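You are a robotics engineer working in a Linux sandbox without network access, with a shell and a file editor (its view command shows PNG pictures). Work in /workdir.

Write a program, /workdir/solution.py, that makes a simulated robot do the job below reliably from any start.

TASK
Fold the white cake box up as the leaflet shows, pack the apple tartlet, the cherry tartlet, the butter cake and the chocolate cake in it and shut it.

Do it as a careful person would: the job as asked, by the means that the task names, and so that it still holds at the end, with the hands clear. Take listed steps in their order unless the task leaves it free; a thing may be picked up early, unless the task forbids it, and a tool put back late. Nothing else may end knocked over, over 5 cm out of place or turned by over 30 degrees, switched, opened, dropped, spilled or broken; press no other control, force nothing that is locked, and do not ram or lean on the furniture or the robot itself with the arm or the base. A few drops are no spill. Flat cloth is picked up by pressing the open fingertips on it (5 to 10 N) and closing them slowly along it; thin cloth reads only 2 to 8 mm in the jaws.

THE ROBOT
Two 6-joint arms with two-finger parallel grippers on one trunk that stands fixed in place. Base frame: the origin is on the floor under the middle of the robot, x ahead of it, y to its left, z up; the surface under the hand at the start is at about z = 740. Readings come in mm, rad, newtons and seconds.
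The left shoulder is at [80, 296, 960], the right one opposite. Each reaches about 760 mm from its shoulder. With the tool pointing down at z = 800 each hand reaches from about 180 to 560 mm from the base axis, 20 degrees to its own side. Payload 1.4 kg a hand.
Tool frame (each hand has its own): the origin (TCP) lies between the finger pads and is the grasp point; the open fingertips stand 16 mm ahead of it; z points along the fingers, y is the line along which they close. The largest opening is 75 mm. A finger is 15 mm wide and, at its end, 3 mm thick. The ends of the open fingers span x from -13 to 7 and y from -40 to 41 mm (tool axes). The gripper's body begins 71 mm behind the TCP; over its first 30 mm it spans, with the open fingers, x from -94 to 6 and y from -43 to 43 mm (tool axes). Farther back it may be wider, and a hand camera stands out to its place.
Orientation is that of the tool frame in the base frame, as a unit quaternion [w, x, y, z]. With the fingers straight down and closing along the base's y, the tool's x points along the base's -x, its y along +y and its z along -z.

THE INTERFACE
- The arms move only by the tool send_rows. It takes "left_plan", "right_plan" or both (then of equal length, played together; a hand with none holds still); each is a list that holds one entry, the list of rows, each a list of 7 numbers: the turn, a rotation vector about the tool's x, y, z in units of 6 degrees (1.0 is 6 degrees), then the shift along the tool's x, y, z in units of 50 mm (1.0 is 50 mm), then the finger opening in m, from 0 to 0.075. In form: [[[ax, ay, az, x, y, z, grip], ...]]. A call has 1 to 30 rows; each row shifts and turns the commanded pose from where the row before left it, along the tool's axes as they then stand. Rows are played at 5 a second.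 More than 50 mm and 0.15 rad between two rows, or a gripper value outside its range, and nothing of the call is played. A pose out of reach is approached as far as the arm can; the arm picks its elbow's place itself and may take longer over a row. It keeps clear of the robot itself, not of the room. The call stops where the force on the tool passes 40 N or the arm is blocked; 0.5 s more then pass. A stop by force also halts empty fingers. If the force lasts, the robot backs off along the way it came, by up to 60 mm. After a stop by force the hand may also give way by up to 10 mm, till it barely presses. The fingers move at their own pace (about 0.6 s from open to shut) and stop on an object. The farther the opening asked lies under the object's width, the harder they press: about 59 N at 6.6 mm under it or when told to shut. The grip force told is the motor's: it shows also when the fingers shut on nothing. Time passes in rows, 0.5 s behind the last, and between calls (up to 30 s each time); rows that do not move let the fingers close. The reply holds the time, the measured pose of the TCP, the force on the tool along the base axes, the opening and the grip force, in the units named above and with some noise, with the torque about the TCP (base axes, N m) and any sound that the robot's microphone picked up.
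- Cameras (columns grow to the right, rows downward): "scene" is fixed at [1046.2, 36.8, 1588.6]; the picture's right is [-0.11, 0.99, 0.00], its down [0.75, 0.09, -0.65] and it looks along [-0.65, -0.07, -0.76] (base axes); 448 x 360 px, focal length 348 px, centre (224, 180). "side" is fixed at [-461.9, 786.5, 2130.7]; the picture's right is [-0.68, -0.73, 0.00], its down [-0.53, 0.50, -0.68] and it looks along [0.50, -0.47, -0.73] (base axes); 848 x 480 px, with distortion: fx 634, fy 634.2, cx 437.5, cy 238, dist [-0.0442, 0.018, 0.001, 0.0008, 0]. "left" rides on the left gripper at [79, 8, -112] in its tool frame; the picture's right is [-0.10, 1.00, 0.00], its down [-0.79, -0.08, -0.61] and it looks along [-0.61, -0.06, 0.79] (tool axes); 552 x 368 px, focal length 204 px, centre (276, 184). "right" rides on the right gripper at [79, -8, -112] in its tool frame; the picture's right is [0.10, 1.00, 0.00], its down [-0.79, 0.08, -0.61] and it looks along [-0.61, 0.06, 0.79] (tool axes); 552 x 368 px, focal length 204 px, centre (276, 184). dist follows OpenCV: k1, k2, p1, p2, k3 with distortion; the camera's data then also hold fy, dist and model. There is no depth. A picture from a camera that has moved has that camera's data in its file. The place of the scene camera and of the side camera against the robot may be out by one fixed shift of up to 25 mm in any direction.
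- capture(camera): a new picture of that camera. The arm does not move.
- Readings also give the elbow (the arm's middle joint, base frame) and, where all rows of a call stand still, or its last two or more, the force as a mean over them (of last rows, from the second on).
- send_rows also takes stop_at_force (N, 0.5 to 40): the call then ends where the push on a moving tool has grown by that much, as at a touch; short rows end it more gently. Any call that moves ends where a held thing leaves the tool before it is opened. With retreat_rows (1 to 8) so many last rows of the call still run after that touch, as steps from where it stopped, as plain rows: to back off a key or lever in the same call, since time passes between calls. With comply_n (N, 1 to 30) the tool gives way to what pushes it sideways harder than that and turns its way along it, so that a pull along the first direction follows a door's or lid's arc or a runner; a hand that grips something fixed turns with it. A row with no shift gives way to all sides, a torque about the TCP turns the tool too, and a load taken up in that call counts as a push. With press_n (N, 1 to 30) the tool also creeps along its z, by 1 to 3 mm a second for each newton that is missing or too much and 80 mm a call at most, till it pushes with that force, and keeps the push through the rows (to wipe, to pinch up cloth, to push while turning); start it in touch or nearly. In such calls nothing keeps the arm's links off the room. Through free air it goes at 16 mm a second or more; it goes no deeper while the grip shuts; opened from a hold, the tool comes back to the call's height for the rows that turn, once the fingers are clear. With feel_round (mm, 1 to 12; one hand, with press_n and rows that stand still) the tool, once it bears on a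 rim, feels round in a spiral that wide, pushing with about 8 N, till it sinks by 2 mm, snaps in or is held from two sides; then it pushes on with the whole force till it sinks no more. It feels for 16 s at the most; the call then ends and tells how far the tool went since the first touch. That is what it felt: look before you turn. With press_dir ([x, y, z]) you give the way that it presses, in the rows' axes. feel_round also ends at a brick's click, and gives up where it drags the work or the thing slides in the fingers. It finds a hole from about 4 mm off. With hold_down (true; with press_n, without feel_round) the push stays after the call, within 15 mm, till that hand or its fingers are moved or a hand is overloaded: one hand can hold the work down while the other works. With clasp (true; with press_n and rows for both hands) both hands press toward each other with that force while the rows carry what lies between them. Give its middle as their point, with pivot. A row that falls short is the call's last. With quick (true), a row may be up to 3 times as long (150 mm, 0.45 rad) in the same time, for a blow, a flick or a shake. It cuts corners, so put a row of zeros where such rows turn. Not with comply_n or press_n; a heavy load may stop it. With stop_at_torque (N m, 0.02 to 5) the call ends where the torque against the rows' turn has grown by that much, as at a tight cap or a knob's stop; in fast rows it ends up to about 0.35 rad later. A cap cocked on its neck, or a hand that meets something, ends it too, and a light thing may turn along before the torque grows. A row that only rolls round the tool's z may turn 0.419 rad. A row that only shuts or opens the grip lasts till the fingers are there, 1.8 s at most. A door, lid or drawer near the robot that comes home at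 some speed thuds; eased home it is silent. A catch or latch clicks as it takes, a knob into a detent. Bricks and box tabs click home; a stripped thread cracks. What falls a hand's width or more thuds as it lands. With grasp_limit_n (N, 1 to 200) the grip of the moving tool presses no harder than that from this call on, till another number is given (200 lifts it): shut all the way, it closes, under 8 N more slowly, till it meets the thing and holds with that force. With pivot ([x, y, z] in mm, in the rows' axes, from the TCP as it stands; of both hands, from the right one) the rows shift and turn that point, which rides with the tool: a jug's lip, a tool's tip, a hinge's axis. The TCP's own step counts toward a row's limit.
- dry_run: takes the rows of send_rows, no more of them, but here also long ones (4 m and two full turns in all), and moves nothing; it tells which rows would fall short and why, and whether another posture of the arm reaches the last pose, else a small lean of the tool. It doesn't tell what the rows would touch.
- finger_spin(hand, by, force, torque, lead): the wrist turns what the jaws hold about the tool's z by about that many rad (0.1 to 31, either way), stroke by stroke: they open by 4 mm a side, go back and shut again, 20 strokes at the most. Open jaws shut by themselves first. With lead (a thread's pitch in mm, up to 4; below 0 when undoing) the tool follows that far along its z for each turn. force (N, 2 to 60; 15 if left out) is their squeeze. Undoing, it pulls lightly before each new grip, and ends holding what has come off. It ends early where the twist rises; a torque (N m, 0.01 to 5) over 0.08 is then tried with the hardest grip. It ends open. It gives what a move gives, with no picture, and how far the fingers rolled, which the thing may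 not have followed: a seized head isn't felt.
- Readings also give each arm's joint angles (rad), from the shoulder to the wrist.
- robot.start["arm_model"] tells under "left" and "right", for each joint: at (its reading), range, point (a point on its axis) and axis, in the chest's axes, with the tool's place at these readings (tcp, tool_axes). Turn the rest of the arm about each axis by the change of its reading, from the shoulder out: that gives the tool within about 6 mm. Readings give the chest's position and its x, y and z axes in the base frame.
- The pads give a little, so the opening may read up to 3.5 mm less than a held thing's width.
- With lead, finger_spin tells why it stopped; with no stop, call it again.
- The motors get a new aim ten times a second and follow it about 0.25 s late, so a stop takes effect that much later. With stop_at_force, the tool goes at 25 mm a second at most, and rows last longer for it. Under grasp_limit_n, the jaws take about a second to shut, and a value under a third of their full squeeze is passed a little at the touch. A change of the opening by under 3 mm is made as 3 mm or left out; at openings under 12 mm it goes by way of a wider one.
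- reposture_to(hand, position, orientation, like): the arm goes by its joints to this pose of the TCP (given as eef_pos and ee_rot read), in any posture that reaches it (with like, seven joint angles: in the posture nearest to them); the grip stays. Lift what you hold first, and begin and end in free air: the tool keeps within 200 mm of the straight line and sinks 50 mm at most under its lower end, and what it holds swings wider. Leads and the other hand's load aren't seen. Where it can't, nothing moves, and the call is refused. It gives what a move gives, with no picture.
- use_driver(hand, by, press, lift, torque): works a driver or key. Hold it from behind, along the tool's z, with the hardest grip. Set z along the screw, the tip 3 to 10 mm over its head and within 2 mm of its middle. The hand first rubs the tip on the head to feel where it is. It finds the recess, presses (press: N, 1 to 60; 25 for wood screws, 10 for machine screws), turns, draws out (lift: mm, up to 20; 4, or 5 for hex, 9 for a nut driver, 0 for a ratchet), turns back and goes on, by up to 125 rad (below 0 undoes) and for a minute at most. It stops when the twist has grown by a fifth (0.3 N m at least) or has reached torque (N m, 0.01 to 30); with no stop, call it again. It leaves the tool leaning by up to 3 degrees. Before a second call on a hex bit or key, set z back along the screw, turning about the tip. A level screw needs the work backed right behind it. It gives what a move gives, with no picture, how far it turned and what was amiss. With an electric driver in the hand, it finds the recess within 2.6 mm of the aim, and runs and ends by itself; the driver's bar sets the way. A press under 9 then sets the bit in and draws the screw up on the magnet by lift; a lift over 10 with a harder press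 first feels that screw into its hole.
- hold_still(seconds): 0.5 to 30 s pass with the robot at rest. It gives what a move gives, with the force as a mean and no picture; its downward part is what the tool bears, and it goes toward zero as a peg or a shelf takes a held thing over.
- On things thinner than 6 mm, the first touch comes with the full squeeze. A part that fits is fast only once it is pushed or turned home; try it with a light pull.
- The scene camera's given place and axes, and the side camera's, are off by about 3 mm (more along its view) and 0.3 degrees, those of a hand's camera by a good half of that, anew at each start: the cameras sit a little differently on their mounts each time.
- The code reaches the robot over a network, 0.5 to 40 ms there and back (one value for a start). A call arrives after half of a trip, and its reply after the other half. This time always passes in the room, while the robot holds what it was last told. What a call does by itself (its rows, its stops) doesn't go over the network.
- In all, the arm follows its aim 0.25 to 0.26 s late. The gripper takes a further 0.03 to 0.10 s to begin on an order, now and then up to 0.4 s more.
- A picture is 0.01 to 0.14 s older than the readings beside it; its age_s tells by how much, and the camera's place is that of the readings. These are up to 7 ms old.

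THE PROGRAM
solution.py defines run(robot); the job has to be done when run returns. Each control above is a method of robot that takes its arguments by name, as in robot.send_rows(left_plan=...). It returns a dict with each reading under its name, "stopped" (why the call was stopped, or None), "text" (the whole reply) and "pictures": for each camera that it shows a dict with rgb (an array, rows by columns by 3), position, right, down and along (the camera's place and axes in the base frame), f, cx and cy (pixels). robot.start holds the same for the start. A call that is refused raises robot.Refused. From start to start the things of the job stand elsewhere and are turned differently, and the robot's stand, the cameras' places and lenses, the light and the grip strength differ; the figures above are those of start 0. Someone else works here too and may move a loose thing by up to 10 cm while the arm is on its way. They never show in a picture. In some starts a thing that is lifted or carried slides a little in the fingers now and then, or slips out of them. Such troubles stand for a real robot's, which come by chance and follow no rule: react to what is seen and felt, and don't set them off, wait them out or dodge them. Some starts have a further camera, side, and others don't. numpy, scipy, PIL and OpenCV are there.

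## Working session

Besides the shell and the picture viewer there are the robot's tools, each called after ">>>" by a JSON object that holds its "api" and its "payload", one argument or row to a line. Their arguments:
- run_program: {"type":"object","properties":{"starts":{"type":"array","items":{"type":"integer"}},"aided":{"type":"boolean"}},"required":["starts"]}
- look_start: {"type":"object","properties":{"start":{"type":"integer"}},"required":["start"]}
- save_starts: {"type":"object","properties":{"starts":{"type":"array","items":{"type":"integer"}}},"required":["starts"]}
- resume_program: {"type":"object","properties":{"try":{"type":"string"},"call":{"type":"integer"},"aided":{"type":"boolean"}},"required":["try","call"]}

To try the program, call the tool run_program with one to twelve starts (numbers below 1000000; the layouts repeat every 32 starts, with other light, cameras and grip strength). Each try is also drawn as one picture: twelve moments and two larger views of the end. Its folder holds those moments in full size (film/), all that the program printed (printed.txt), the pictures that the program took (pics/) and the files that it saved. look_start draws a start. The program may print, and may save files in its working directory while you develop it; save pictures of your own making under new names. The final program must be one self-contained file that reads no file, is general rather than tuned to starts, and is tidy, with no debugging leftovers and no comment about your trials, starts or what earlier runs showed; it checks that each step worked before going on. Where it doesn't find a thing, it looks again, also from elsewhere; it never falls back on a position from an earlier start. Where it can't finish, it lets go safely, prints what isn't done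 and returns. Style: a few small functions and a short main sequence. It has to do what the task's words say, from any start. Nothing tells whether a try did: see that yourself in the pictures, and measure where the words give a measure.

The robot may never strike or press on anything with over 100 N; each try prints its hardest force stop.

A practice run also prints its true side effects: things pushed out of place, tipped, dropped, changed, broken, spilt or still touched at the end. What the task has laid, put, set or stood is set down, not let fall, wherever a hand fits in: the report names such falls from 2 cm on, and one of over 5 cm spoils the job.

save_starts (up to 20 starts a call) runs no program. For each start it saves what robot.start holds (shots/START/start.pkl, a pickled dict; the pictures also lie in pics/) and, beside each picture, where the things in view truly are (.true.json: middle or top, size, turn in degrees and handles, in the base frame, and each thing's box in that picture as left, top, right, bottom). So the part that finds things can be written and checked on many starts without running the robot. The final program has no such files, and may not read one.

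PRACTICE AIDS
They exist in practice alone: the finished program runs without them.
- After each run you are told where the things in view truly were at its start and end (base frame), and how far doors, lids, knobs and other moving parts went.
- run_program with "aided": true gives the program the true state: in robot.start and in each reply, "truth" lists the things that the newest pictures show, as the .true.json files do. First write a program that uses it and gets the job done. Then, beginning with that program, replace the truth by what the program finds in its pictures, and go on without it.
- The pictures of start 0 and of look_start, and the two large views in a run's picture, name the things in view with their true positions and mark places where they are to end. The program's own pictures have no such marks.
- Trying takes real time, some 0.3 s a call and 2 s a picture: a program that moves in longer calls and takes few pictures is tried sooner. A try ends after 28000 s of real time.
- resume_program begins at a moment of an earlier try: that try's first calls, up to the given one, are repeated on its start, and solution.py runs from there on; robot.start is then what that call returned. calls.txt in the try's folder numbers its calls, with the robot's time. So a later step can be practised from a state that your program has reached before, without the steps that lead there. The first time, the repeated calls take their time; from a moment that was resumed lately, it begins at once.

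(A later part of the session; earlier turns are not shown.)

```bash
cd /workdir && wc -l src/* solution.py && grep -n "warm" src/*.py
```

```text
   128 src/a_geo.py
    74 src/b_box.py
   164 src/c_arm.py
   173 src/d_vis.py
   111 src/dbg.py
   238 src/e_rig.py
   104 src/f_find.py
   250 src/g_plan.py
   280 src/h_fold.py
    98 src/i_pack.py
   124 src/j_shut.py
    61 src/k_main.py
  1807 solution.py
  3612 total
src/d_vis.py:91:        """The warm-coloured cylinders of a cake's size whose tops are near a point and at its height: how sure they are, how much green they have, and their places."""
src/d_vis.py:105:        warm, green = (over(layer, disc / disc.sum()) for layer in (rgb[..., 0] > 1.2 * rgb[..., 2], rgb[..., 1]))
src/d_vis.py:106:        peaks = (fit > 0.36) & (warm > 0.6) & (fit == cv2.dilate(fit, np.ones((25, 25))))
src/f_find.py:55:    warm = sum(view.at((view.tint < -0.95) & (view.rgb[..., 0] > 70)) for view in views) > 0.5
src/f_find.py:59:        if np.prod(size) < 5e4 and rig.inland(centre) > 30 and warm[draw(free.shape, [[cells(ring)]]) > 0].mean() > 0.2:
```

```bash
cd /workdir && wc -c src/*.py && cat src/f_find.py && cat tools/lows.py
```

```text
 3484 src/a_geo.py
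 3799 src/b_box.py
 9880 src/c_arm.py
10683 src/d_vis.py
 7220 src/dbg.py
12552 src/e_rig.py
 5923 src/f_find.py
13013 src/g_plan.py
16891 src/h_fold.py
 5255 src/i_pack.py
 7504 src/j_shut.py
 2817 src/k_main.py
99021 total
def viewing(rig, arm, target, distance, yaw):
    """Ways to look at a point from that far, with the hand turned by about yaw from the way to its base."""
    sight, scene = turn(Y, -14) @ Z, rig.scene()
    for lean, more, extra in itertools.product(range(0, 51, 10), (0, -20, 20), (0, 50, 100)):
        R = arm.leaning(target, lean, yaw + more)
        yield arm, lean / 5 + abs(more) / 10 + extra / 20, [(tool_at(target, R, HAND[0, :3] + (distance + extra) * sight), 75, scene)]


def face(rig, arm, target, distance, yaw=0):
    """Turn a hand's camera on a point of the table, if there is a way."""
    best = rig.ranked(viewing(rig, arm, np.r_[target[:2], TABLE], distance, yaw), rig.body(rig.other(arm)))
    if best:
        rig.travel(arm, best[0][1][2][0][0], 75)
    return bool(best)


def sight(rig, arm, loose, earlier):
    """A view of the whole box. If the box is not found, the hand looks from other places."""
    for shift, yaw in (((0, 0), 0), ((0, 0), 40), ((0, 160), -20), ((0, -160), 20), ((120, 0), -40)):
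        view = face(rig, arm, rig.place[:2] + shift, 320, yaw) and rig.search(arm, loose, earlier)
        if view:
            return view
    raise Trouble('the box is not to be seen')


def inspect(rig, *loose):
    """Measure panels from where they stand out best against the table, till the first of them is known well."""
    middle, options, views = apply(rig.box, [0, np.mean([np.mean(PANELS[name][3], 0)[1] for name in loose]) / 2, 0]), [], []
    for arm, x, y in itertools.product(rig.arms, (-90, 0, 90), (-90, 0, 90)):
        eye = rig.eyes[arm]
        for _, (_, _, ((T, *_),)) in rig.ranked(viewing(rig, arm, middle + (x, y, 0), 220, 0), least=5)[:1]:
            options.append((eye.telling(rig.box, rig.angles, loose, T @ eye.mount), arm, T))
    for _ in range(3):
        _, arm, T = max(options, key=lambda option: option[0])
        log('  inspect', arm.name, max(o[0] for o in options))
        rig.make_room(rig.other(arm))
        rig.travel(arm, T, 75)
        views += filter(None, [rig.search(arm, loose, views)])
        if views and rig.doubt[loose[0]] < 2.5:
            return
        options = [option for option in options if np.linalg.norm((option[2] - T)[:, 3]) > 110] or options
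    raise Trouble(f'the {loose[0]} is not to be seen')


def chart(rig, views):
    """Map the table and what stands on it: that is wherever no view shows the table, but for the box."""
    cells = lambda points: (points[:, :2] - GRID[0, 0, :2]) / CELL
    free = sum(view.at(grown(grown(view.table, -1), 1)) for view in views) > 0.5
    free |= grown(draw(free.shape, [[cells(rings[0])] for rings in faces(rig.box, rig.angles)]), 2)
    outlines = lambda mask: [np.float32(CELL * ring[:, 0] + GRID[0, 0, :2]) for ring in cv2.findContours(np.uint8(mask), cv2.RETR_EXTERNAL, cv2.CHAIN_APPROX_SIMPLE)[0]]
    first = rig.table is None
    if first:
        rig.table = cv2.convexHull(max(outlines(grown(free, -4)), key=cv2.contourArea))[:, 0]
    taken = draw(free.shape, [[cells(rig.table)]]) & ~free
    warm = sum(view.at((view.tint < -0.95) & (view.rgb[..., 0] > 70)) for view in views) > 0.5
    rig.low = []
    for ring in outlines(grown(grown(taken, -4), 4)):
        centre, size, yaw = cv2.minAreaRect(ring)
        if np.prod(size) < 5e4 and rig.inland(centre) > 30 and warm[draw(free.shape, [[cells(ring)]]) > 0].mean() > 0.2:
            rig.low.append(block(on_table(*centre, yaw), np.r_[size, 0] / -2 - (3, 3, 0), np.r_[size, 56] / 2 + (3, 3, 0)))
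        elif first and np.prod(size) > 2e4:
            corners = cv2.approxPolyDP(ring, 12, True)[:, 0]
            walls = [block(on_table(*a, np.degrees(np.arctan2(*(b - a)[::-1]))), (0, -5, 0), (np.linalg.norm(b - a), 5, 300)) for a, b in zip(corners, np.roll(corners, -1, 0))]
            rig.tall += [wall for wall in walls if room(np.array([[350, y, TABLE, 0] for y in (-150, 0, 150)]), wall) < 450]


def survey(rig, loose=()):
    """Find the box and chart the table. The first time, more views also teach how the arms differ from their readings."""
    rig.clear()
    views, loose = [], () if rig.table is None else loose
    for arm in rig.arms:
        views.append(sight(rig, arm, loose, views))
        beside = (470, -320 * SIGN[arm.name])
        for target, distance, yaw in [(rig.place, 220, 55), (rig.place, 220, -55)] * (rig.table is None) + [(beside, 340, 0)]:
            if face(rig, arm, target, distance, yaw):
                views.append(rig.snap(arm))
                rig.match(views[-1], rig.place, (0.5, 0.2), FAR if rig.table is None else NEAR)
        rig.park(arm)
        views.append(rig.snap(arm))
    chart(rig, views)
    rig.lost = False
    note_views(rig, views)


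def spot_cakes(rig):
    """Look into the box and at the low things, if need be from more sides. Returns the cakes' tops: those on the left first, and there the lighter."""
    found, places = [], [np.r_[rig.place[:2], TABLE + 21]] + [np.r_[-b[:, 3] @ b[:, :2], TABLE + 26] for b in rig.low]
    elsewhere = [np.array([x, y, TABLE + 26]) for y in (330, -330) for x in (350, 550)]
    for yaw, more in ((0, []), (60, []), (-60, elsewhere)):
        for place in places + more:
            arm = rig.arms[int(place[1] > 0)]
            rig.make_room(rig.other(arm))
            if face(rig, arm, place, 250, yaw):
                found += rig.snap(arm).cakes(place); note_cake(rig, rig.last, place)
        cakes = []
        for sure, green, top in sorted(found, key=lambda cake: -cake[0]):
            if sure > 0.43 and all(np.linalg.norm(top - other) > 42 for *_, other in cakes):
                cakes.append((top[1] < rig.place[1], -green, top))
        log('cakes seen', *[(round(float(f[0]), 2), f[2][:2].round()) for f in found])
        if len(cakes) >= 4:
            return [top for *_, top in sorted(cakes[:4], key=lambda cake: cake[:2])]
    raise Trouble('not all four cakes are to be seen')


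"""lows.py NNN...: boards found in every survey of these runs, against the true ones"""
import sys; sys.path.insert(0,'/workdir')
from solution import *
import glob, types, json
for run in sorted(d for a in sys.argv[1:] for d in glob.glob(f'/workdir/runs/{a}_start*')):
    n = int(run.split('start')[1]) % 32
    th = {t['name']: np.array(t['centre'][:2]) for f in glob.glob(f'/workdir/shots/{n}/pics/*.true.json') for t in json.load(open(f))['things'] if 'centre' in t}
    true = [(th[a] + th[b]) / 2 for a, b in (('apple tartlet', 'cherry tartlet'), ('butter cake', 'chocolate cake'))]
    rig = types.SimpleNamespace(table=None, tall=[], low=[]); rig.inland = lambda p: Rig.inland(rig, p); out = []
    for f in sorted(glob.glob(run + '/views*.pkl'))[:5]:
        d = pickle.load(open(f, 'rb')); views = []
        for pic, T in d['views']: v = View(pic); v.pose = T; views.append(v)
        rig.angles, rig.box = d['angles'], on_table(*d['place']); chart(rig, views)
        out.append(f[-7:-4] + ':' + ','.join(f'{min(np.linalg.norm(-b[:, 3] @ b[:, :2] - t) for t in true):.0f}({2*b[:2,4].max():.0f}x{2*b[:2,4].min():.0f})' for b in rig.low))
    print(run[-8:], len(rig.tall), *out)
```

```bash
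cd /workdir && cat src/d_vis.py
```

```text
def rim(outline, step=4.0):
    """Points along an outline, and its direction at each."""
    corners = np.c_[outline, np.zeros(len(outline))]
    sides = [(a, b, int(np.linalg.norm(b - a) / step)) for a, b in zip(corners, np.roll(corners, -1, 0))]
    return np.array([(a + (b - a) * (k + 0.5) / n, unit(b - a)) for a, b, n in sides for k in range(n)]).swapaxes(0, 1)


RIMS = {name: rim(panel[3]) for name, panel in PANELS.items()}
RIMS['floor'] = np.hstack([RIMS['floor'], *map(rim, SLOTS)])
CAKE_HEIGHT, CELL = 18.0, 4.0
GRID = np.stack(np.meshgrid(np.arange(0, 1100, CELL), np.arange(-760, 760, CELL), [TABLE]), -1)[:, :, 0]


def blueness(rgb):
    return np.log((rgb[..., 2] + 8) / (rgb[..., 0] + 8))


def sample(image, uv, border=cv2.BORDER_REPLICATE):
    return cv2.remap(image, *np.moveaxis(uv, -1, 0).astype(np.float32), cv2.INTER_LINEAR, borderMode=border)


def grown(mask, by):
    """The mask grown by so many pixels, or shrunk if that is below 0."""
    disc = cv2.getStructuringElement(cv2.MORPH_ELLIPSE, (2 * abs(by) + 1,) * 2)
    return (cv2.dilate if by > 0 else cv2.erode)(mask.astype(np.uint8), disc) > 0


def draw(shape, panels):
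    """A mask of polygons, each given as rings in pixels."""
    mask = np.zeros(shape, np.uint8)
    for rings in panels:
        cv2.fillPoly(mask, [np.int32(8 * np.clip(ring, -2e4, 2e4)) for ring in rings], 1, shift=3)
    return mask


def faces(box, state):
    """Both faces and the middle of every panel, as rings of corners."""
    return [[apply(T, np.c_[ring, np.full(len(ring), z)]) for ring in [PANELS[name][3]] + SLOTS * (name == 'floor')]
            for name, T in panel_poses(box, state).items() for z in (-SKIN, 0, SKIN)]


class View:
    """A picture with its camera's pose, sorted by colour into the blue table and the white card."""

    def __init__(self, pic):
        self.pose = pose(pic['position'], square([pic['right'], pic['down'], pic['along']]).T)
        self.focus, self.centre = pic['f'], np.array([pic['cx'], pic['cy']]) - 0.5
        self.rgb = cv2.GaussianBlur(pic['rgb'].astype(np.float32), (0, 0), 0.7)
        self.shape, blue = self.rgb.shape[:2], blueness(self.rgb)
        self.tint = blue - np.median(np.r_[0.4, blue[(blue > 0.2) & (self.rgb[..., 2] > 70)]])
        self.table = (self.tint > -0.2) & (self.rgb[..., 2] > 60)
        self.card = (self.tint < -0.2) & (self.tint > -0.75) & (self.rgb.min(2) > 75)
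        self.evidence = 1.0 * grown(self.card, -2) - grown(self.table, -2)

    def pixels(self, points, camera=None):
        """Where points lie in the picture, for the camera's own pose or another."""
        d = apply(inv(self.pose if camera is None else camera), points)
        return self.focus * d[..., :2] / np.maximum(d[..., 2:], 5.0) + self.centre

    def at(self, layer, points=GRID):
        """A layer of the picture as seen at points in the room; 0 outside the picture."""
        return sample(layer.astype(np.float32), np.clip(self.pixels(points), -9, 9e3), cv2.BORDER_CONSTANT)

    def silhouette(self, box, state, camera=None):
        return draw(self.shape, [[self.pixels(ring, camera) for ring in rings] for rings in faces(box, state)])

    def belies(self, box, state, camera=None):
        """Whether the table shows where the box should be."""
        inside = grown(self.silhouette(box, state, camera), -4)
        return np.sum(inside & self.table & (self.tint > -0.13)) > 0.04 * self.card[inside].sum() + 60

    def telling(self, box, state, loose, camera):
        """How well a picture from that pose would show the loose panels move."""
        shapes = ([self.silhouette(box, {**state, name: state.get(name, 0) + by}, camera) for by in (-4, 4)] for name in loose)
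        return np.mean([np.sqrt(np.sum(a != b)) for a, b in shapes])

    def search(self, place, state, within):
        """The places within a distance of this one where the box's shape fits the picture best, the best first."""
        evidence, eye, found = self.at(self.evidence), self.pose[:3, 3], []
        cast = lambda P: (eye + (P - eye) * (eye[2] - TABLE) / np.maximum(eye[2] - P[:, 2:], 20))[:, :2]
        for yaw in range(-180, 180, 4):
            shape = draw((201, 201), [[(cast(ring) - place[:2]) / CELL + 100 for ring in rings] for rings in faces(on_table(*place[:2], yaw), state)[1::3]]) > 0
            inner, outer = shape & ~grown(shape, -6), grown(shape, 4) & ~shape
            fit = cv2.filter2D(evidence, -1, sum(k * part / (1 + part.sum()) for k, part in ((1, shape), (1, inner), (-2, outer))), borderType=cv2.BORDER_CONSTANT)
            fit -= 9 * (np.linalg.norm(GRID[..., :2] - place[:2], axis=-1) > within)
            found.append((fit.max(), *GRID.reshape(-1, 3)[fit.argmax(), :2], yaw))
        peaks = [f for k, f in enumerate(found) if f[0] >= max(found[(k + d) % len(found)][0] for d in range(-5, 6))]
        yield from (np.array(f[1:]) for f in sorted(peaks, reverse=True)[:2])

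    def cakes(self, around):
        """The warm-coloured cylinders of a cake's size whose tops are near a point and at its height: how sure they are, how much green they have, and their places."""
        steps = np.arange(-100, 101) * 1.5
        grid, near = around + np.stack(np.meshgrid(steps, steps, [0]), -1)[:, :, 0], steps[80:121] + 1j * steps[80:121, None]
        ring, disc = np.exp(2j * np.angle(near) - (np.abs(near) - 24.5) ** 2 / 4), np.abs(near) < 21
        over = lambda layer, kernel: cv2.filter2D(np.float32(layer), -1, kernel, borderType=cv2.BORDER_CONSTANT)

        def edged(depth, arc):
            light = np.log(self.at(self.rgb, grid - depth * Z) + 12)
            slope = (cv2.Sobel(light, -1, 1, 0) + 1j * cv2.Sobel(light, -1, 0, 1)) ** 2
            edge = slope.sum(2) / (np.abs(slope).sum(2) + 0.3)
            return sum(over(part(edge), part(arc) / np.abs(arc).sum()) for part in (np.real, np.imag))

        foot = ring * (np.real(near * complex(*(self.pose[:2, 3] - around[:2])).conjugate()) >= 0)
        fit, rgb = 0.68 * edged(0, ring) + 0.32 * edged(CAKE_HEIGHT, foot), self.at(self.rgb, grid)
        warm, green = (over(layer, disc / disc.sum()) for layer in (rgb[..., 0] > 1.2 * rgb[..., 2], rgb[..., 1]))
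        peaks = (fit > 0.36) & (warm > 0.6) & (fit == cv2.dilate(fit, np.ones((25, 25))))
        return list(zip(fit[peaks], green[peaks], grid[peaks]))

    def outline(self, camera, state):
        """The points of the panels' rims that lie on the box's silhouette: panel, places in it, outward directions in the picture."""
        mask, found = 255 * self.silhouette(np.eye(4), state, camera), []
        for (name, T), face in itertools.product(panel_poses(np.eye(4), state).items(), (SKIN * Z, -SKIN * Z)):
            (P, along), C = RIMS[name], inv(T) @ camera
            uv, ahead, inward, behind = (self.pixels(P + face + d, C) for d in (0, along, np.cross(Z, along), -2 * face))
            out = (ahead - uv)[:, ::-1] * (1, -1) / (np.linalg.norm(ahead - uv, axis=1)[:, None] + 1e-9)
            out *= np.sign(np.sum(out * (uv - inward), 1))[:, None]
            ok = (apply(inv(C), P)[:, 2] > 30) & np.all((uv > 4) & (uv + 5 < self.shape[::-1]), 1) & (np.sum(out * (uv - behind), 1) >= 0)
            ok &= sample(mask, (uv + 2.2 * out)[None])[0] < 60
            if ok.any():
                found.append((name, P[ok] + face, out[ok]))
        return found

    def edges(self, uv, out, reach):
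        """How far out from each point the best step from card to table lies, and whether there is one."""
        steps = np.arange(-reach - 3, reach + 3.01, 0.5)
        rgb = sample(self.rgb, uv[:, None] + out[:, None] * steps[:, None])
        inner, outer, slope = rgb[:, :-12], rgb[:, 12:], rgb[:, 5:-7, 0] - rgb[:, 7:-5, 0]
        ok = (blueness(outer) - blueness(inner) > 0.15) & (inner[..., 0] > np.maximum(1.15 * outer[..., 0], 60))
        ok &= (outer[..., 2] > 0.25 * inner[..., 2]) & (inner[..., 2] > 0.75 * inner[..., 0])
        score = ok * slope * (1 - 0.5 * (steps[6:-6] / reach) ** 2)
        i, k = np.arange(len(uv)), np.clip(score.argmax(1), 1, score.shape[1] - 2)
        a, b, c = (slope[i, k + d] for d in (-1, 0, 1))
        return steps[6 + k] + np.clip(0.25 * (a - c) / np.minimum(a - 2 * b + c, -1e-3), -0.5, 0.5), score[i, k] > 6

    def fit(self, camera, cover, state, free, reaches):
        """Lay the model's outline on the picture's. Given are the camera's pose in the box's frame with its covariance, and
        the spreads of the angles to be measured. Returns the camera's nudge, its covariance, the new state and spreads, or None."""
        prior = np.diag(np.r_[np.zeros(6), 1 / np.square(list(free.values()))])
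        prior[:6, :6] = np.linalg.inv(cover)
        guess = lambda x: (nudge(camera, x), {**state, **{name: state.get(name, 0) + by for name, by in zip(free, x[6:])}})

        def where(x):
            C, angles = guess(x)
            poses = panel_poses(inv(C), angles)
            return self.pixels(np.vstack([apply(poses[name], P) for name, P, _ in points]), np.eye(4))

        x = np.zeros(len(prior))
        for reach in reaches:
            points = self.outline(*guess(x))
            if not points:
                return None
            out, uv, dx = np.vstack([p[2] for p in points]), where(x), 0 * x
            off, seen = self.edges(uv, out, reach)
            J = np.stack([np.sum((where(x + 0.05 * e) - uv) * out, 1) / 0.05 for e in np.eye(len(x))], 1)
            for k in range(8):
                weight = 0.5 * seen / (1 + ((off - J @ dx) / max(0.6, reach / (2 + k))) ** 2)
                H = (J.T * weight) @ J + prior
                dx = np.linalg.solve(H, (J.T * weight) @ off - prior @ x)
            x = x + dx
        good = np.sum(seen & (np.abs(off - J @ dx) < 1.2))
        self.stats = good, seen.sum(), len(seen)
        if good >= max(30, 0.7 * seen.sum(), 0.15 * len(seen)):
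            cover = np.linalg.inv(H)
            return x[:6], cover[:6, :6], guess(x)[1], dict(zip(free, np.sqrt(np.diag(cover)[6:]).clip(1.2)))


def likeliest(views, box, state, loose):
    """The state with the loose panels at the angles that explain the pictures best, and how well. Panels that hang together are varied together."""
    worth = lambda s: sum(view.evidence[view.silhouette(box, s) > 0].sum() - 3 * sum(abs(s.get(n, 0) - state.get(n, 0)) for n in loose) for view in views)
    best = state
    for names, step in [(pair, 10) for pair in zip(loose, loose[1:])] + [([name], 3) for name in loose]:
        best = max([best] + [{**best, **dict(zip(names, angles))} for angles in itertools.product(*(range(-40 * ('ear' in name), 111, step) for name in names))], key=worth)
    return best, worth(best)
```

```bash
cd /workdir && cat src/a_geo.py src/b_box.py src/c_arm.py
```

```text
import collections
import contextlib
import functools
import itertools
import re

import cv2
import numpy as np
from scipy.sparse.csgraph import dijkstra
from scipy.spatial import KDTree
from scipy.spatial.distance import cdist

# Lengths are in mm, angles in degrees (joints: rad), forces in N. Poses are 4 x 4 matrices;
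# the arm's kinematics and the distances also take stacks of them.
TABLE = 740.0
X, Y, Z = EYE = np.eye(3)
DOWN = np.diag([-1.0, 1, -1])
TIP = np.array([1.0, 0, 16])


class Trouble(Exception):
    """A step did not work out."""


def rot(v):
    return cv2.Rodrigues(np.asarray(v, float))[0]


def rotvec(R):
    return cv2.Rodrigues(np.ascontiguousarray(R))[0].ravel()


def turn(axis, degrees):
    return rot(np.radians(degrees) * np.asarray(axis, float))


def pose(p, R=EYE):
    T = np.eye(4)
    T[:3, :3], T[:3, 3] = R, p
    return T


def on_table(x, y, yaw=0):
    return pose([x, y, TABLE], turn(Z, yaw))


def swing(point, axis, degrees):
    """The motion that turns about an axis through a point."""
    R = turn(axis, degrees)
    return pose((EYE - R) @ point, R)


def inv(T):
    return pose(-T[:3, :3].T @ T[:3, 3], T[:3, :3].T)


def apply(T, points):
    return np.asarray(points) @ T[:3, :3].T + T[:3, 3]


def nudge(T, v):
    return T @ pose(v[:3], rot(np.radians(v[3:6])))


def gap(A, B):
    """The nudge that takes pose A to pose B."""
    D = inv(A) @ B
    return np.r_[D[:3, 3], np.degrees(rotvec(D[:3, :3]))]


def line(A, B, step=15.0, angle=5.0):
    d = gap(A, B)
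    n = int(max(np.linalg.norm(d[:3]) / step, np.linalg.norm(d[3:]) / angle)) + 1
    return [nudge(A, d * (k + 1) / n) for k in range(n)]


def square(M):
    u, _, vt = np.linalg.svd(np.array(M, float))
    return u @ vt


def unit(v):
    return np.asarray(v, float) / np.linalg.norm(v)


def wrap(degrees):
    return (degrees + 180) % 360 - 180


def tool_at(place, R, tip=TIP):
    """The tool's pose with orientation R and its point tip at the place given."""
    return pose(np.asarray(place, float) - R @ tip, R)


def backed(T, by):
    return T @ pose([0, 0, -by])


def block(T, low, high):
    """An obstacle: the cuboid between two corners in the frame T."""
    low, high = np.array(low, float), np.array(high, float)
    return np.c_[inv(T @ pose((low + high) / 2))[:3], (high - low) / 2]


def moved(T, balls):
    """Balls (x, y, z, radius) taken along by a pose."""
    return balls @ np.swapaxes(T * np.c_[np.ones((4, 3)), [0, 0, 0, 1]], -1, -2) + T[..., None, :, 3] * [1, 1, 1, 0]


def room(balls, blocks):
    """Least distance between balls and blocks."""
    blocks, balls = np.float32(blocks).reshape(-1, 3, 5), np.float32(balls)
    x, y, z = (np.abs(balls[..., :3] @ blocks[:, k, :3].T + blocks[:, k, 3]) - blocks[:, k, 4] for k in range(3))
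    deep = np.maximum(np.maximum(x, y), z)
    far = np.sqrt(sum(np.maximum(d, 0) ** 2 for d in (x, y, z))) + np.minimum(deep, 0)
    return (far - balls[..., 3:]).min((-1, -2), initial=1e3)


def apart(balls, others):
    """Least distance between two sets of balls."""
    far = cdist(balls[..., :3].reshape(-1, 3), others[:, :3]) - others[:, 3]
    return (far.min(1, initial=1e3).reshape(balls.shape[:-1]) - balls[..., 3]).min(-1)


def screwed(twist, angles):
    """The turns by these angles (rad) about the axis of a twist matrix."""
    angles = np.asarray(angles)[..., None, None]
    return np.eye(twist.shape[-1]) + np.sin(angles) * twist + (1 - np.cos(angles)) * (twist @ twist)
# The blank in its own frame: origin under the middle of the floor, x to the right side, y to the lid.
def mirrored(half):
    return half + [(-x, y) for x, y in half[::-1]]


def blank():
    """Each panel's parent, a point and the axis of its crease, and its outline."""
    panels = {
        'floor': (None, None, None, mirrored([(86.5, -74), (86.5, 74)])),
        'front': ('floor', -74 * Y, -X, mirrored([(86.5, -121), (86.5, -74)])),
        'top': ('front', -121 * Y, -X, mirrored([(83.5, -128), (83.5, -121)])),
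        'inner': ('top', -128 * Y, -X, mirrored([(30, -171.5), (31, -174.5), (64, -174.5), (65, -171.5), (81.3, -171.5), (83.7, -128)])),
        'back': ('floor', 74 * Y, X, mirrored([(86.5, 74), (86.5, 120.7)])),
        'lid': ('back', 120.7 * Y, X, mirrored([(83, 120.7), (83, 259)])),
        'flap': ('lid', 259 * Y, X, mirrored([(77.5, 259), (66, 297.5)])),
    }
    for hand, s in SIGN.items():
        side = hand + ' side'
        for name, parent, point, axis, outline in (
            (side, 'floor', s * 86.5 * X, -s * Y, [(86.5, -70.7), (134, -70.7), (134, 70.7), (86.5, 70.7)]),
            (hand + ' front ear', side, -70.7 * Y, -X, [(88.5, -129.5), (122, -129.5), (132, -111), (132, -70.7), (88.5, -70.7)]),
            (hand + ' back ear', side, 70.7 * Y, X, [(89, 70.7), (132, 70.7), (132, 105), (122, 124), (89, 124)]),
            (hand + ' wing', 'lid', s * 82 * X, -s * Y, [(82, 124.5), (98, 133.5), (111, 150), (121.5, 170), (121.5, 237), (82, 252)]),
        ):
            panels[name] = parent, point, axis, [(s * x, y) for x, y in outline][::s]
    return panels


SIGN = {'right': 1, 'left': -1}
OPPOSITE = {'right': 'left', 'left': 'right'}
PANELS = blank()
SIDES, WINGS = ([f'{hand} {kind}' for hand in SIGN] for kind in ('side', 'wing'))
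SLOTS = [[(s * 47.5 + a, -67 + b) for a, b in ((-18.3, -2.2), (-18.3, 2.2), (18.3, 2.2), (18.3, -2.2))] for s in (1, -1)]
SKIN = 1.5
MOVES = 'dx', 'dy', 'lift', 'spin', 'roll', 'pitch'


def panel_poses(box, state):
    """A state holds the creases' angles, and how the floor is moved from its place: dx, dy, lift, spin, roll (right end up), pitch (back end up)."""
    dx, dy, lift, spin, roll, pitch = (state.get(key, 0) for key in MOVES)
    poses = {'floor': box @ pose([dx, dy, lift + SKIN], turn(Z, spin)) @ swing(-86.5 * np.sign(roll) * X, -Y, roll) @ swing(-74 * np.sign(pitch) * Y, X, pitch)}
    for name, (parent, point, axis, _) in PANELS.items():
        if parent:
            poses[name] = poses[parent] @ swing(point, axis, state.get(name, 0))
    return poses


def sweep(*stops, step=5.0):
    """The states on the way through the stops; each stop names only what changes."""
    states = [stops[0]]
    for stop in stops[1:]:
        last = states[-1]
        change = {key: stop[key] - last.get(key, 0) for key in stop}
        n = int(max(abs(by) / (3 if key in MOVES[:3] else 1) for key, by in change.items()) / step) + 1
        states += [{**last, **{key: stop[key] - by * (n - 1 - k) / n for key, by in change.items()}} for k in range(n)]
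    return states


def bricks():
    """The panels as blocks in the flat blank. A wing tapers, so it takes three."""
    for name, (_, point, _, outline) in PANELS.items():
        s = np.sign(outline[0][0])
        for corners in [[(s * 82, a), (s * x, b)] for x, a, b in ((94, 127, 250), (107, 138, 245), (121.5, 160, 240))] if 'wing' in name else [outline]:
            yield name, block(np.eye(4), [*np.min(corners, 0), -SKIN], [*np.max(corners, 0), SKIN])


BRICK_NAMES, BRICKS = (np.array(column) for column in zip(*bricks()))


def panel_blocks(box, angles):
    poses = {name: inv(T) for name, T in panel_poses(box, angles).items()}
    return np.dstack([BRICKS[:, :, :4] @ [poses[name] for name in BRICK_NAMES], BRICKS[:, :, 4]])


def finger_balls():
    balls = []
    for h, thick in ((1, 2.2), (8, 3.7), (16, 5.4), (25, 7.3), (35, 9.5), (47, 15), (60, 23), (72, 28)):
        for x in np.linspace(6 - thick / 2, min(-4 - h, 30 - 1.6 * h) + thick / 2, 2 + h // 14):
            balls += [(x, s * thick / 2, 16 - h, thick / 2) for s in (1, -1)]
    return np.array(balls)


FINGERS = finger_balls()
HAND = np.array([(79, 0, -112, 24), (42, 0, -115, 12), (12, 0, -115, 12), (-44, -38, -125, 27), (-44, 38, -125, 27), (-44, 0, -140, 34)]
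                + [(x, y, -82, 17) for x in (-78, -44, -10) for y in (-28, 0, 28)], float)
JAWS = np.array([(x, s * y, z, 12) for s in (1, -1) for x, y, z in ((-86, 52, -56), (-45, 52, -42), (-4, 56, -52), (-5, 44, 8))], float)
# The links' balls: how far along the link from its joint, how far out from it, radius.
LINKS = {3: np.array([(70, 0, 34), (60, 70, 34), (83, 72, 34), (0, 0, 48)]),
         2: np.array([(213, 11, 39), (156, 27, 33), (100, 35, 38), (28, 44, 79)]),
         1: np.array([(along, 0, 42) for along in (200, 150, 100, 50, 0)])}
NO_LOAD = np.zeros((0, 4))
STAND = [block(np.eye(4), (-90, -430, 790), (165, 430, 851)), block(np.eye(4), (-120, -80, 0), (60, 80, 1600))]


class Arm:
    """One arm: its kinematics, how far it truly is from its readings, and the rows that steer it."""

    # The unknown errors: joint offsets, sag per N m, play of the wrist, gain of two joints, base pose,
    # camera mount, and what is left over at a single picture.
    SPREAD = np.r_[1, 1.5, 1.5, 2.5, 2.5, 4, 0.07, 0.1, 0.3, 0.4, 0.3, 1.0, 0.5, 4, 4, 4, 0.6, 1, 0.3, np.repeat([1.7, 0.2, 0.9, 0.2], 3)]
    TYPICAL = np.r_[np.zeros(6), 0.03, 0.05, 0.5, 0.5, 0.25, np.zeros(20)]
    STIFFNESS = np.array([80, 80, 80, 10, 10, 10])
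    MASS = np.array([0, 1.5, 1.0, 0.47, 0.37, 0.55])
    FRICTION = np.radians([0.18, 0.7, 0.5, 0.33, 0.38, 0.42])
    DROOP = np.radians([0, 0.3, -0.3, 0, 0, 0])

    def __init__(self, start, name):
        model = start['arm_model'][name]
        self.name = name
        self.used = [i for i, a in enumerate(model['axis']) if np.any(a)]
        chest = pose(start['chest position'], square(start['chest axes']).T)
        self.at, self.range, point, axis = (np.array(model[k], float)[self.used] for k in ('at', 'range', 'point', 'axis'))
        self.point, self.axis = apply(chest, point), np.array([chest[:3, :3] @ unit(a) for a in axis])
        self.point[4] = self.point[5] + self.axis[5] * (self.axis[5] @ (self.point[4] - self.point[5]))
        self.tool = chest @ pose(model['tcp'], square(model['tool_axes']).T)
        self.twist = np.array([np.r_[np.c_[np.cross(EYE, a), np.cross(p, a)], np.zeros((1, 4))] for p, a in zip(self.point, self.axis)])
        self.shells = {joint: np.c_[self.point[joint] + link[:, :2] @ [along, np.cross(along, self.axis[joint])], link[:, 2]]
                       for joint, link in LINKS.items() for along in [unit(self.point[joint + 1] - self.point[joint])]}
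        self.errors = self.TYPICAL.copy()
        self.hear(start)
        self.rebase()
        self.grip, self.load = self.width, NO_LOAD

    def links(self, q):
        """How each link has moved from where the model has it."""
        return list(itertools.accumulate(np.moveaxis(screwed(self.twist, q - self.at), -3, 0), np.matmul))

    def chain(self, q):
        """The tool's pose as it is read."""
        return self.links(q)[5] @ self.tool

    def solve(self, T):
        """The joint angles for a pose, not checked against their ranges."""
        (across, bend, roll), hats = self.axis[[1, 4, 5]], self.twist[:, :3, :3]
        out, M = hats[1] @ Z, T @ inv(self.tool)
        flat = lambda v: v @ out + 1j * v[..., 2]
        wrist = M[..., :3, :] @ np.r_[self.point[4], 1] - self.point[0]
        yaw = np.arctan2(wrist @ across, wrist @ out) * self.axis[0, 2]
        back = screwed(hats[0], -yaw)
        R = back @ M[..., :3, :3]
        tilt = (np.arccos(roll @ across) - np.arccos(np.clip(R @ roll @ across, -1, 1))) * np.sign(hats[4] @ roll @ across)
        pitch = np.angle(flat(screwed(hats[4], tilt) @ roll) / flat(R @ roll))
        rest = screwed(hats[4], -tilt) @ screwed(hats[1], -pitch) @ R @ bend
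        spin = np.arctan2(rest @ hats[4].T @ roll, rest @ bend)
        shoulder, upper, fore, last = flat(np.diff(self.point[:5], axis=0))
        reach = flat((back @ wrist[..., None])[..., 0]) - shoulder - last * np.exp(-1j * pitch)
        fold = np.arccos(np.clip((abs(reach) ** 2 - abs(upper) ** 2 - abs(fore) ** 2) / (2 * abs(upper * fore)), -1, 1)) + np.angle(fore / upper)
        lift = np.angle((upper + fore * np.exp(-1j * fold)) / reach)
        return np.angle(np.exp(1j * (self.at + np.stack([yaw, lift, fold, pitch - lift - fold, tilt, spin], -1))))

    def slack(self, q):
        """Degrees left to the nearest joint limit or to a stretched elbow."""
        return np.degrees(np.minimum(np.minimum(q - self.range[:, 0], self.range[:, 1] - q).min(-1), q[..., 2] - 0.45))

    def levers(self, q, masses, way):
        """The torque on each joint, in N m, of forces along one direction at points (x, y, z, 1) times their size that ride on the links."""
        links = np.stack(self.links(q), -3)
        beyond = np.flip(np.cumsum(np.flip(links @ masses[..., None], -3), -3), -3)
        R, local = links[..., :3, :3], beyond[..., :3, :] - links[..., :3, 3:] * beyond[..., 3:, :]
        speeds = self.twist[:, :3, :3] @ (np.swapaxes(R, -1, -2) @ local) + self.twist[:, :3, 3:] * beyond[..., 3:, :]
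        return (R @ speeds)[..., 0] @ way / 1000

    def bend(self, q, x):
        """How far the joints truly are from their readings q, given the errors x."""
        middles = np.r_[(self.point[:-1] + self.point[1:]) / 2, [apply(self.tool, [-40, 0, -100])]]
        load = self.levers(q, self.MASS[:, None] * np.c_[middles, np.ones(6)], -9.81 * Z)
        d = x[:6] + np.r_[0, x[6:10], 0] * load + np.r_[x[11], 0, 0, 0, x[12], 0] * (q - [0.5, 0, 0, 0, 1.57, 0])
        d[..., 3] += x[10] * np.tanh(load[..., 3] / 0.05)
        return np.radians(d)

    def base(self, x):
        return nudge(pose(self.point[0]), x[13:19]) @ pose(-self.point[0])

    def true(self, q=None, x=None):
        """Where the tool truly is at the readings q."""
        q, x = self.q if q is None else q, self.errors if x is None else x
        return nudge(self.base(x) @ self.chain(q + self.bend(q, x)), x[25:31])

    def joints(self, T):
        """The readings at which the tool truly is at T."""
        x = self.errors
        real = self.solve(inv(self.base(x)) @ T @ inv(nudge(np.eye(4), x[25:31])))
        return real - self.bend(real, x)

    def balls(self, q, width, T=None):
        """As balls: the fingers with their load, the hand, the links, and all with the room that the robot keeps for open fingers."""
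        T, links = self.true(q) if T is None else T, self.links(q)
        fingers = np.r_[FINGERS + np.outer(np.sign(FINGERS[:, 1]), [0, width / 2, 0, 0]), self.load]
        hand, rest = moved(T, HAND), np.concatenate([moved(links[joint], shell) for joint, shell in self.shells.items()], -2)
        return moved(T, fingers), hand, rest, np.concatenate([moved(T, JAWS), hand, rest], -2)

    def leaning(self, place, lean, yaw, way=0):
        """The orientation for fingers at a place, turned by yaw, that lean toward the arm's base or by way beside it."""
        away = np.degrees(np.arctan2(*(place - self.point[0])[1::-1]))
        return turn(turn(Z, away + way) @ Y, -lean) @ turn(Z, away + yaw) @ DOWN

    def hear(self, reply):
        w, *v = reply[self.name + '_ee_rot']
        self.read = pose(reply[self.name + '_eef_pos'], rot(2 * np.arctan2(np.linalg.norm(v), w) * unit(v)))
        self.q = (np.array(reply[self.name + '_joint angles'])[self.used] + self.solve(self.read)) / 2
        self.width, self.force = reply[self.name + '_width'], np.array(reply[self.name + '_force'])

    def rebase(self):
        self.sent, self.aim, self.beyond, self.lead = self.read, self.q, self.q, np.zeros(6)

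    def settle(self):
        """In free air: if the joints are not where they were sent, work out again what the robot was last told."""
        astray = np.any(np.abs(self.q - self.aim) > 2 * self.FRICTION + 0.006)
        if astray:
            self.sent = self.chain(self.q + self.lead * self.FRICTION - self.DROOP)
        return astray

    def give(self, q, push):
        """How far the joints must be sent beyond q for the tips to push as asked."""
        return self.levers(q, np.outer(np.arange(6) == 5, [*apply(self.tool, TIP), 1]), push) / self.STIFFNESS

    def lag(self, way):
        """The push along a direction that the tips lack to reach their aim."""
        give = self.give(self.q, way)
        return (give * self.STIFFNESS) @ (self.aim - self.q) / (give ** 2 @ self.STIFFNESS)

    def strength(self, q, way):
        """The hardest push along a direction for which the robot does not yet take the arm for blocked."""
        give = self.give(q, way)
        change = self.chain(q + give) - self.chain(q)
        return np.min([0.17 / np.abs(give).max(-1), 135 / np.linalg.norm(change[..., 3], axis=-1), 0.4 / np.linalg.norm(change[..., :3], axis=(-1, -2))], 0)

    def row(self, q, grip, push):
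        """The row that takes the joints to q. It leads them by what friction holds back and by the push."""
        q = np.clip(q, *self.range.T)
        self.lead = np.clip(self.lead + (q - self.aim) / 0.006, -1, 1)
        self.aim, self.beyond, self.grip = q, q + self.give(q, push), grip
        d = gap(self.sent, self.chain(np.clip(self.beyond + self.lead * self.FRICTION - self.DROOP, *self.range.T)))
        d /= max(1, np.linalg.norm(d[:3]) / 49, np.linalg.norm(d[3:]) / 8.5)
        self.sent = nudge(self.sent, d)
        return [*map(float, d[3:] / 6), *map(float, d[:3] / 50), float(np.clip(grip, 0, 75) / 1000)]
```

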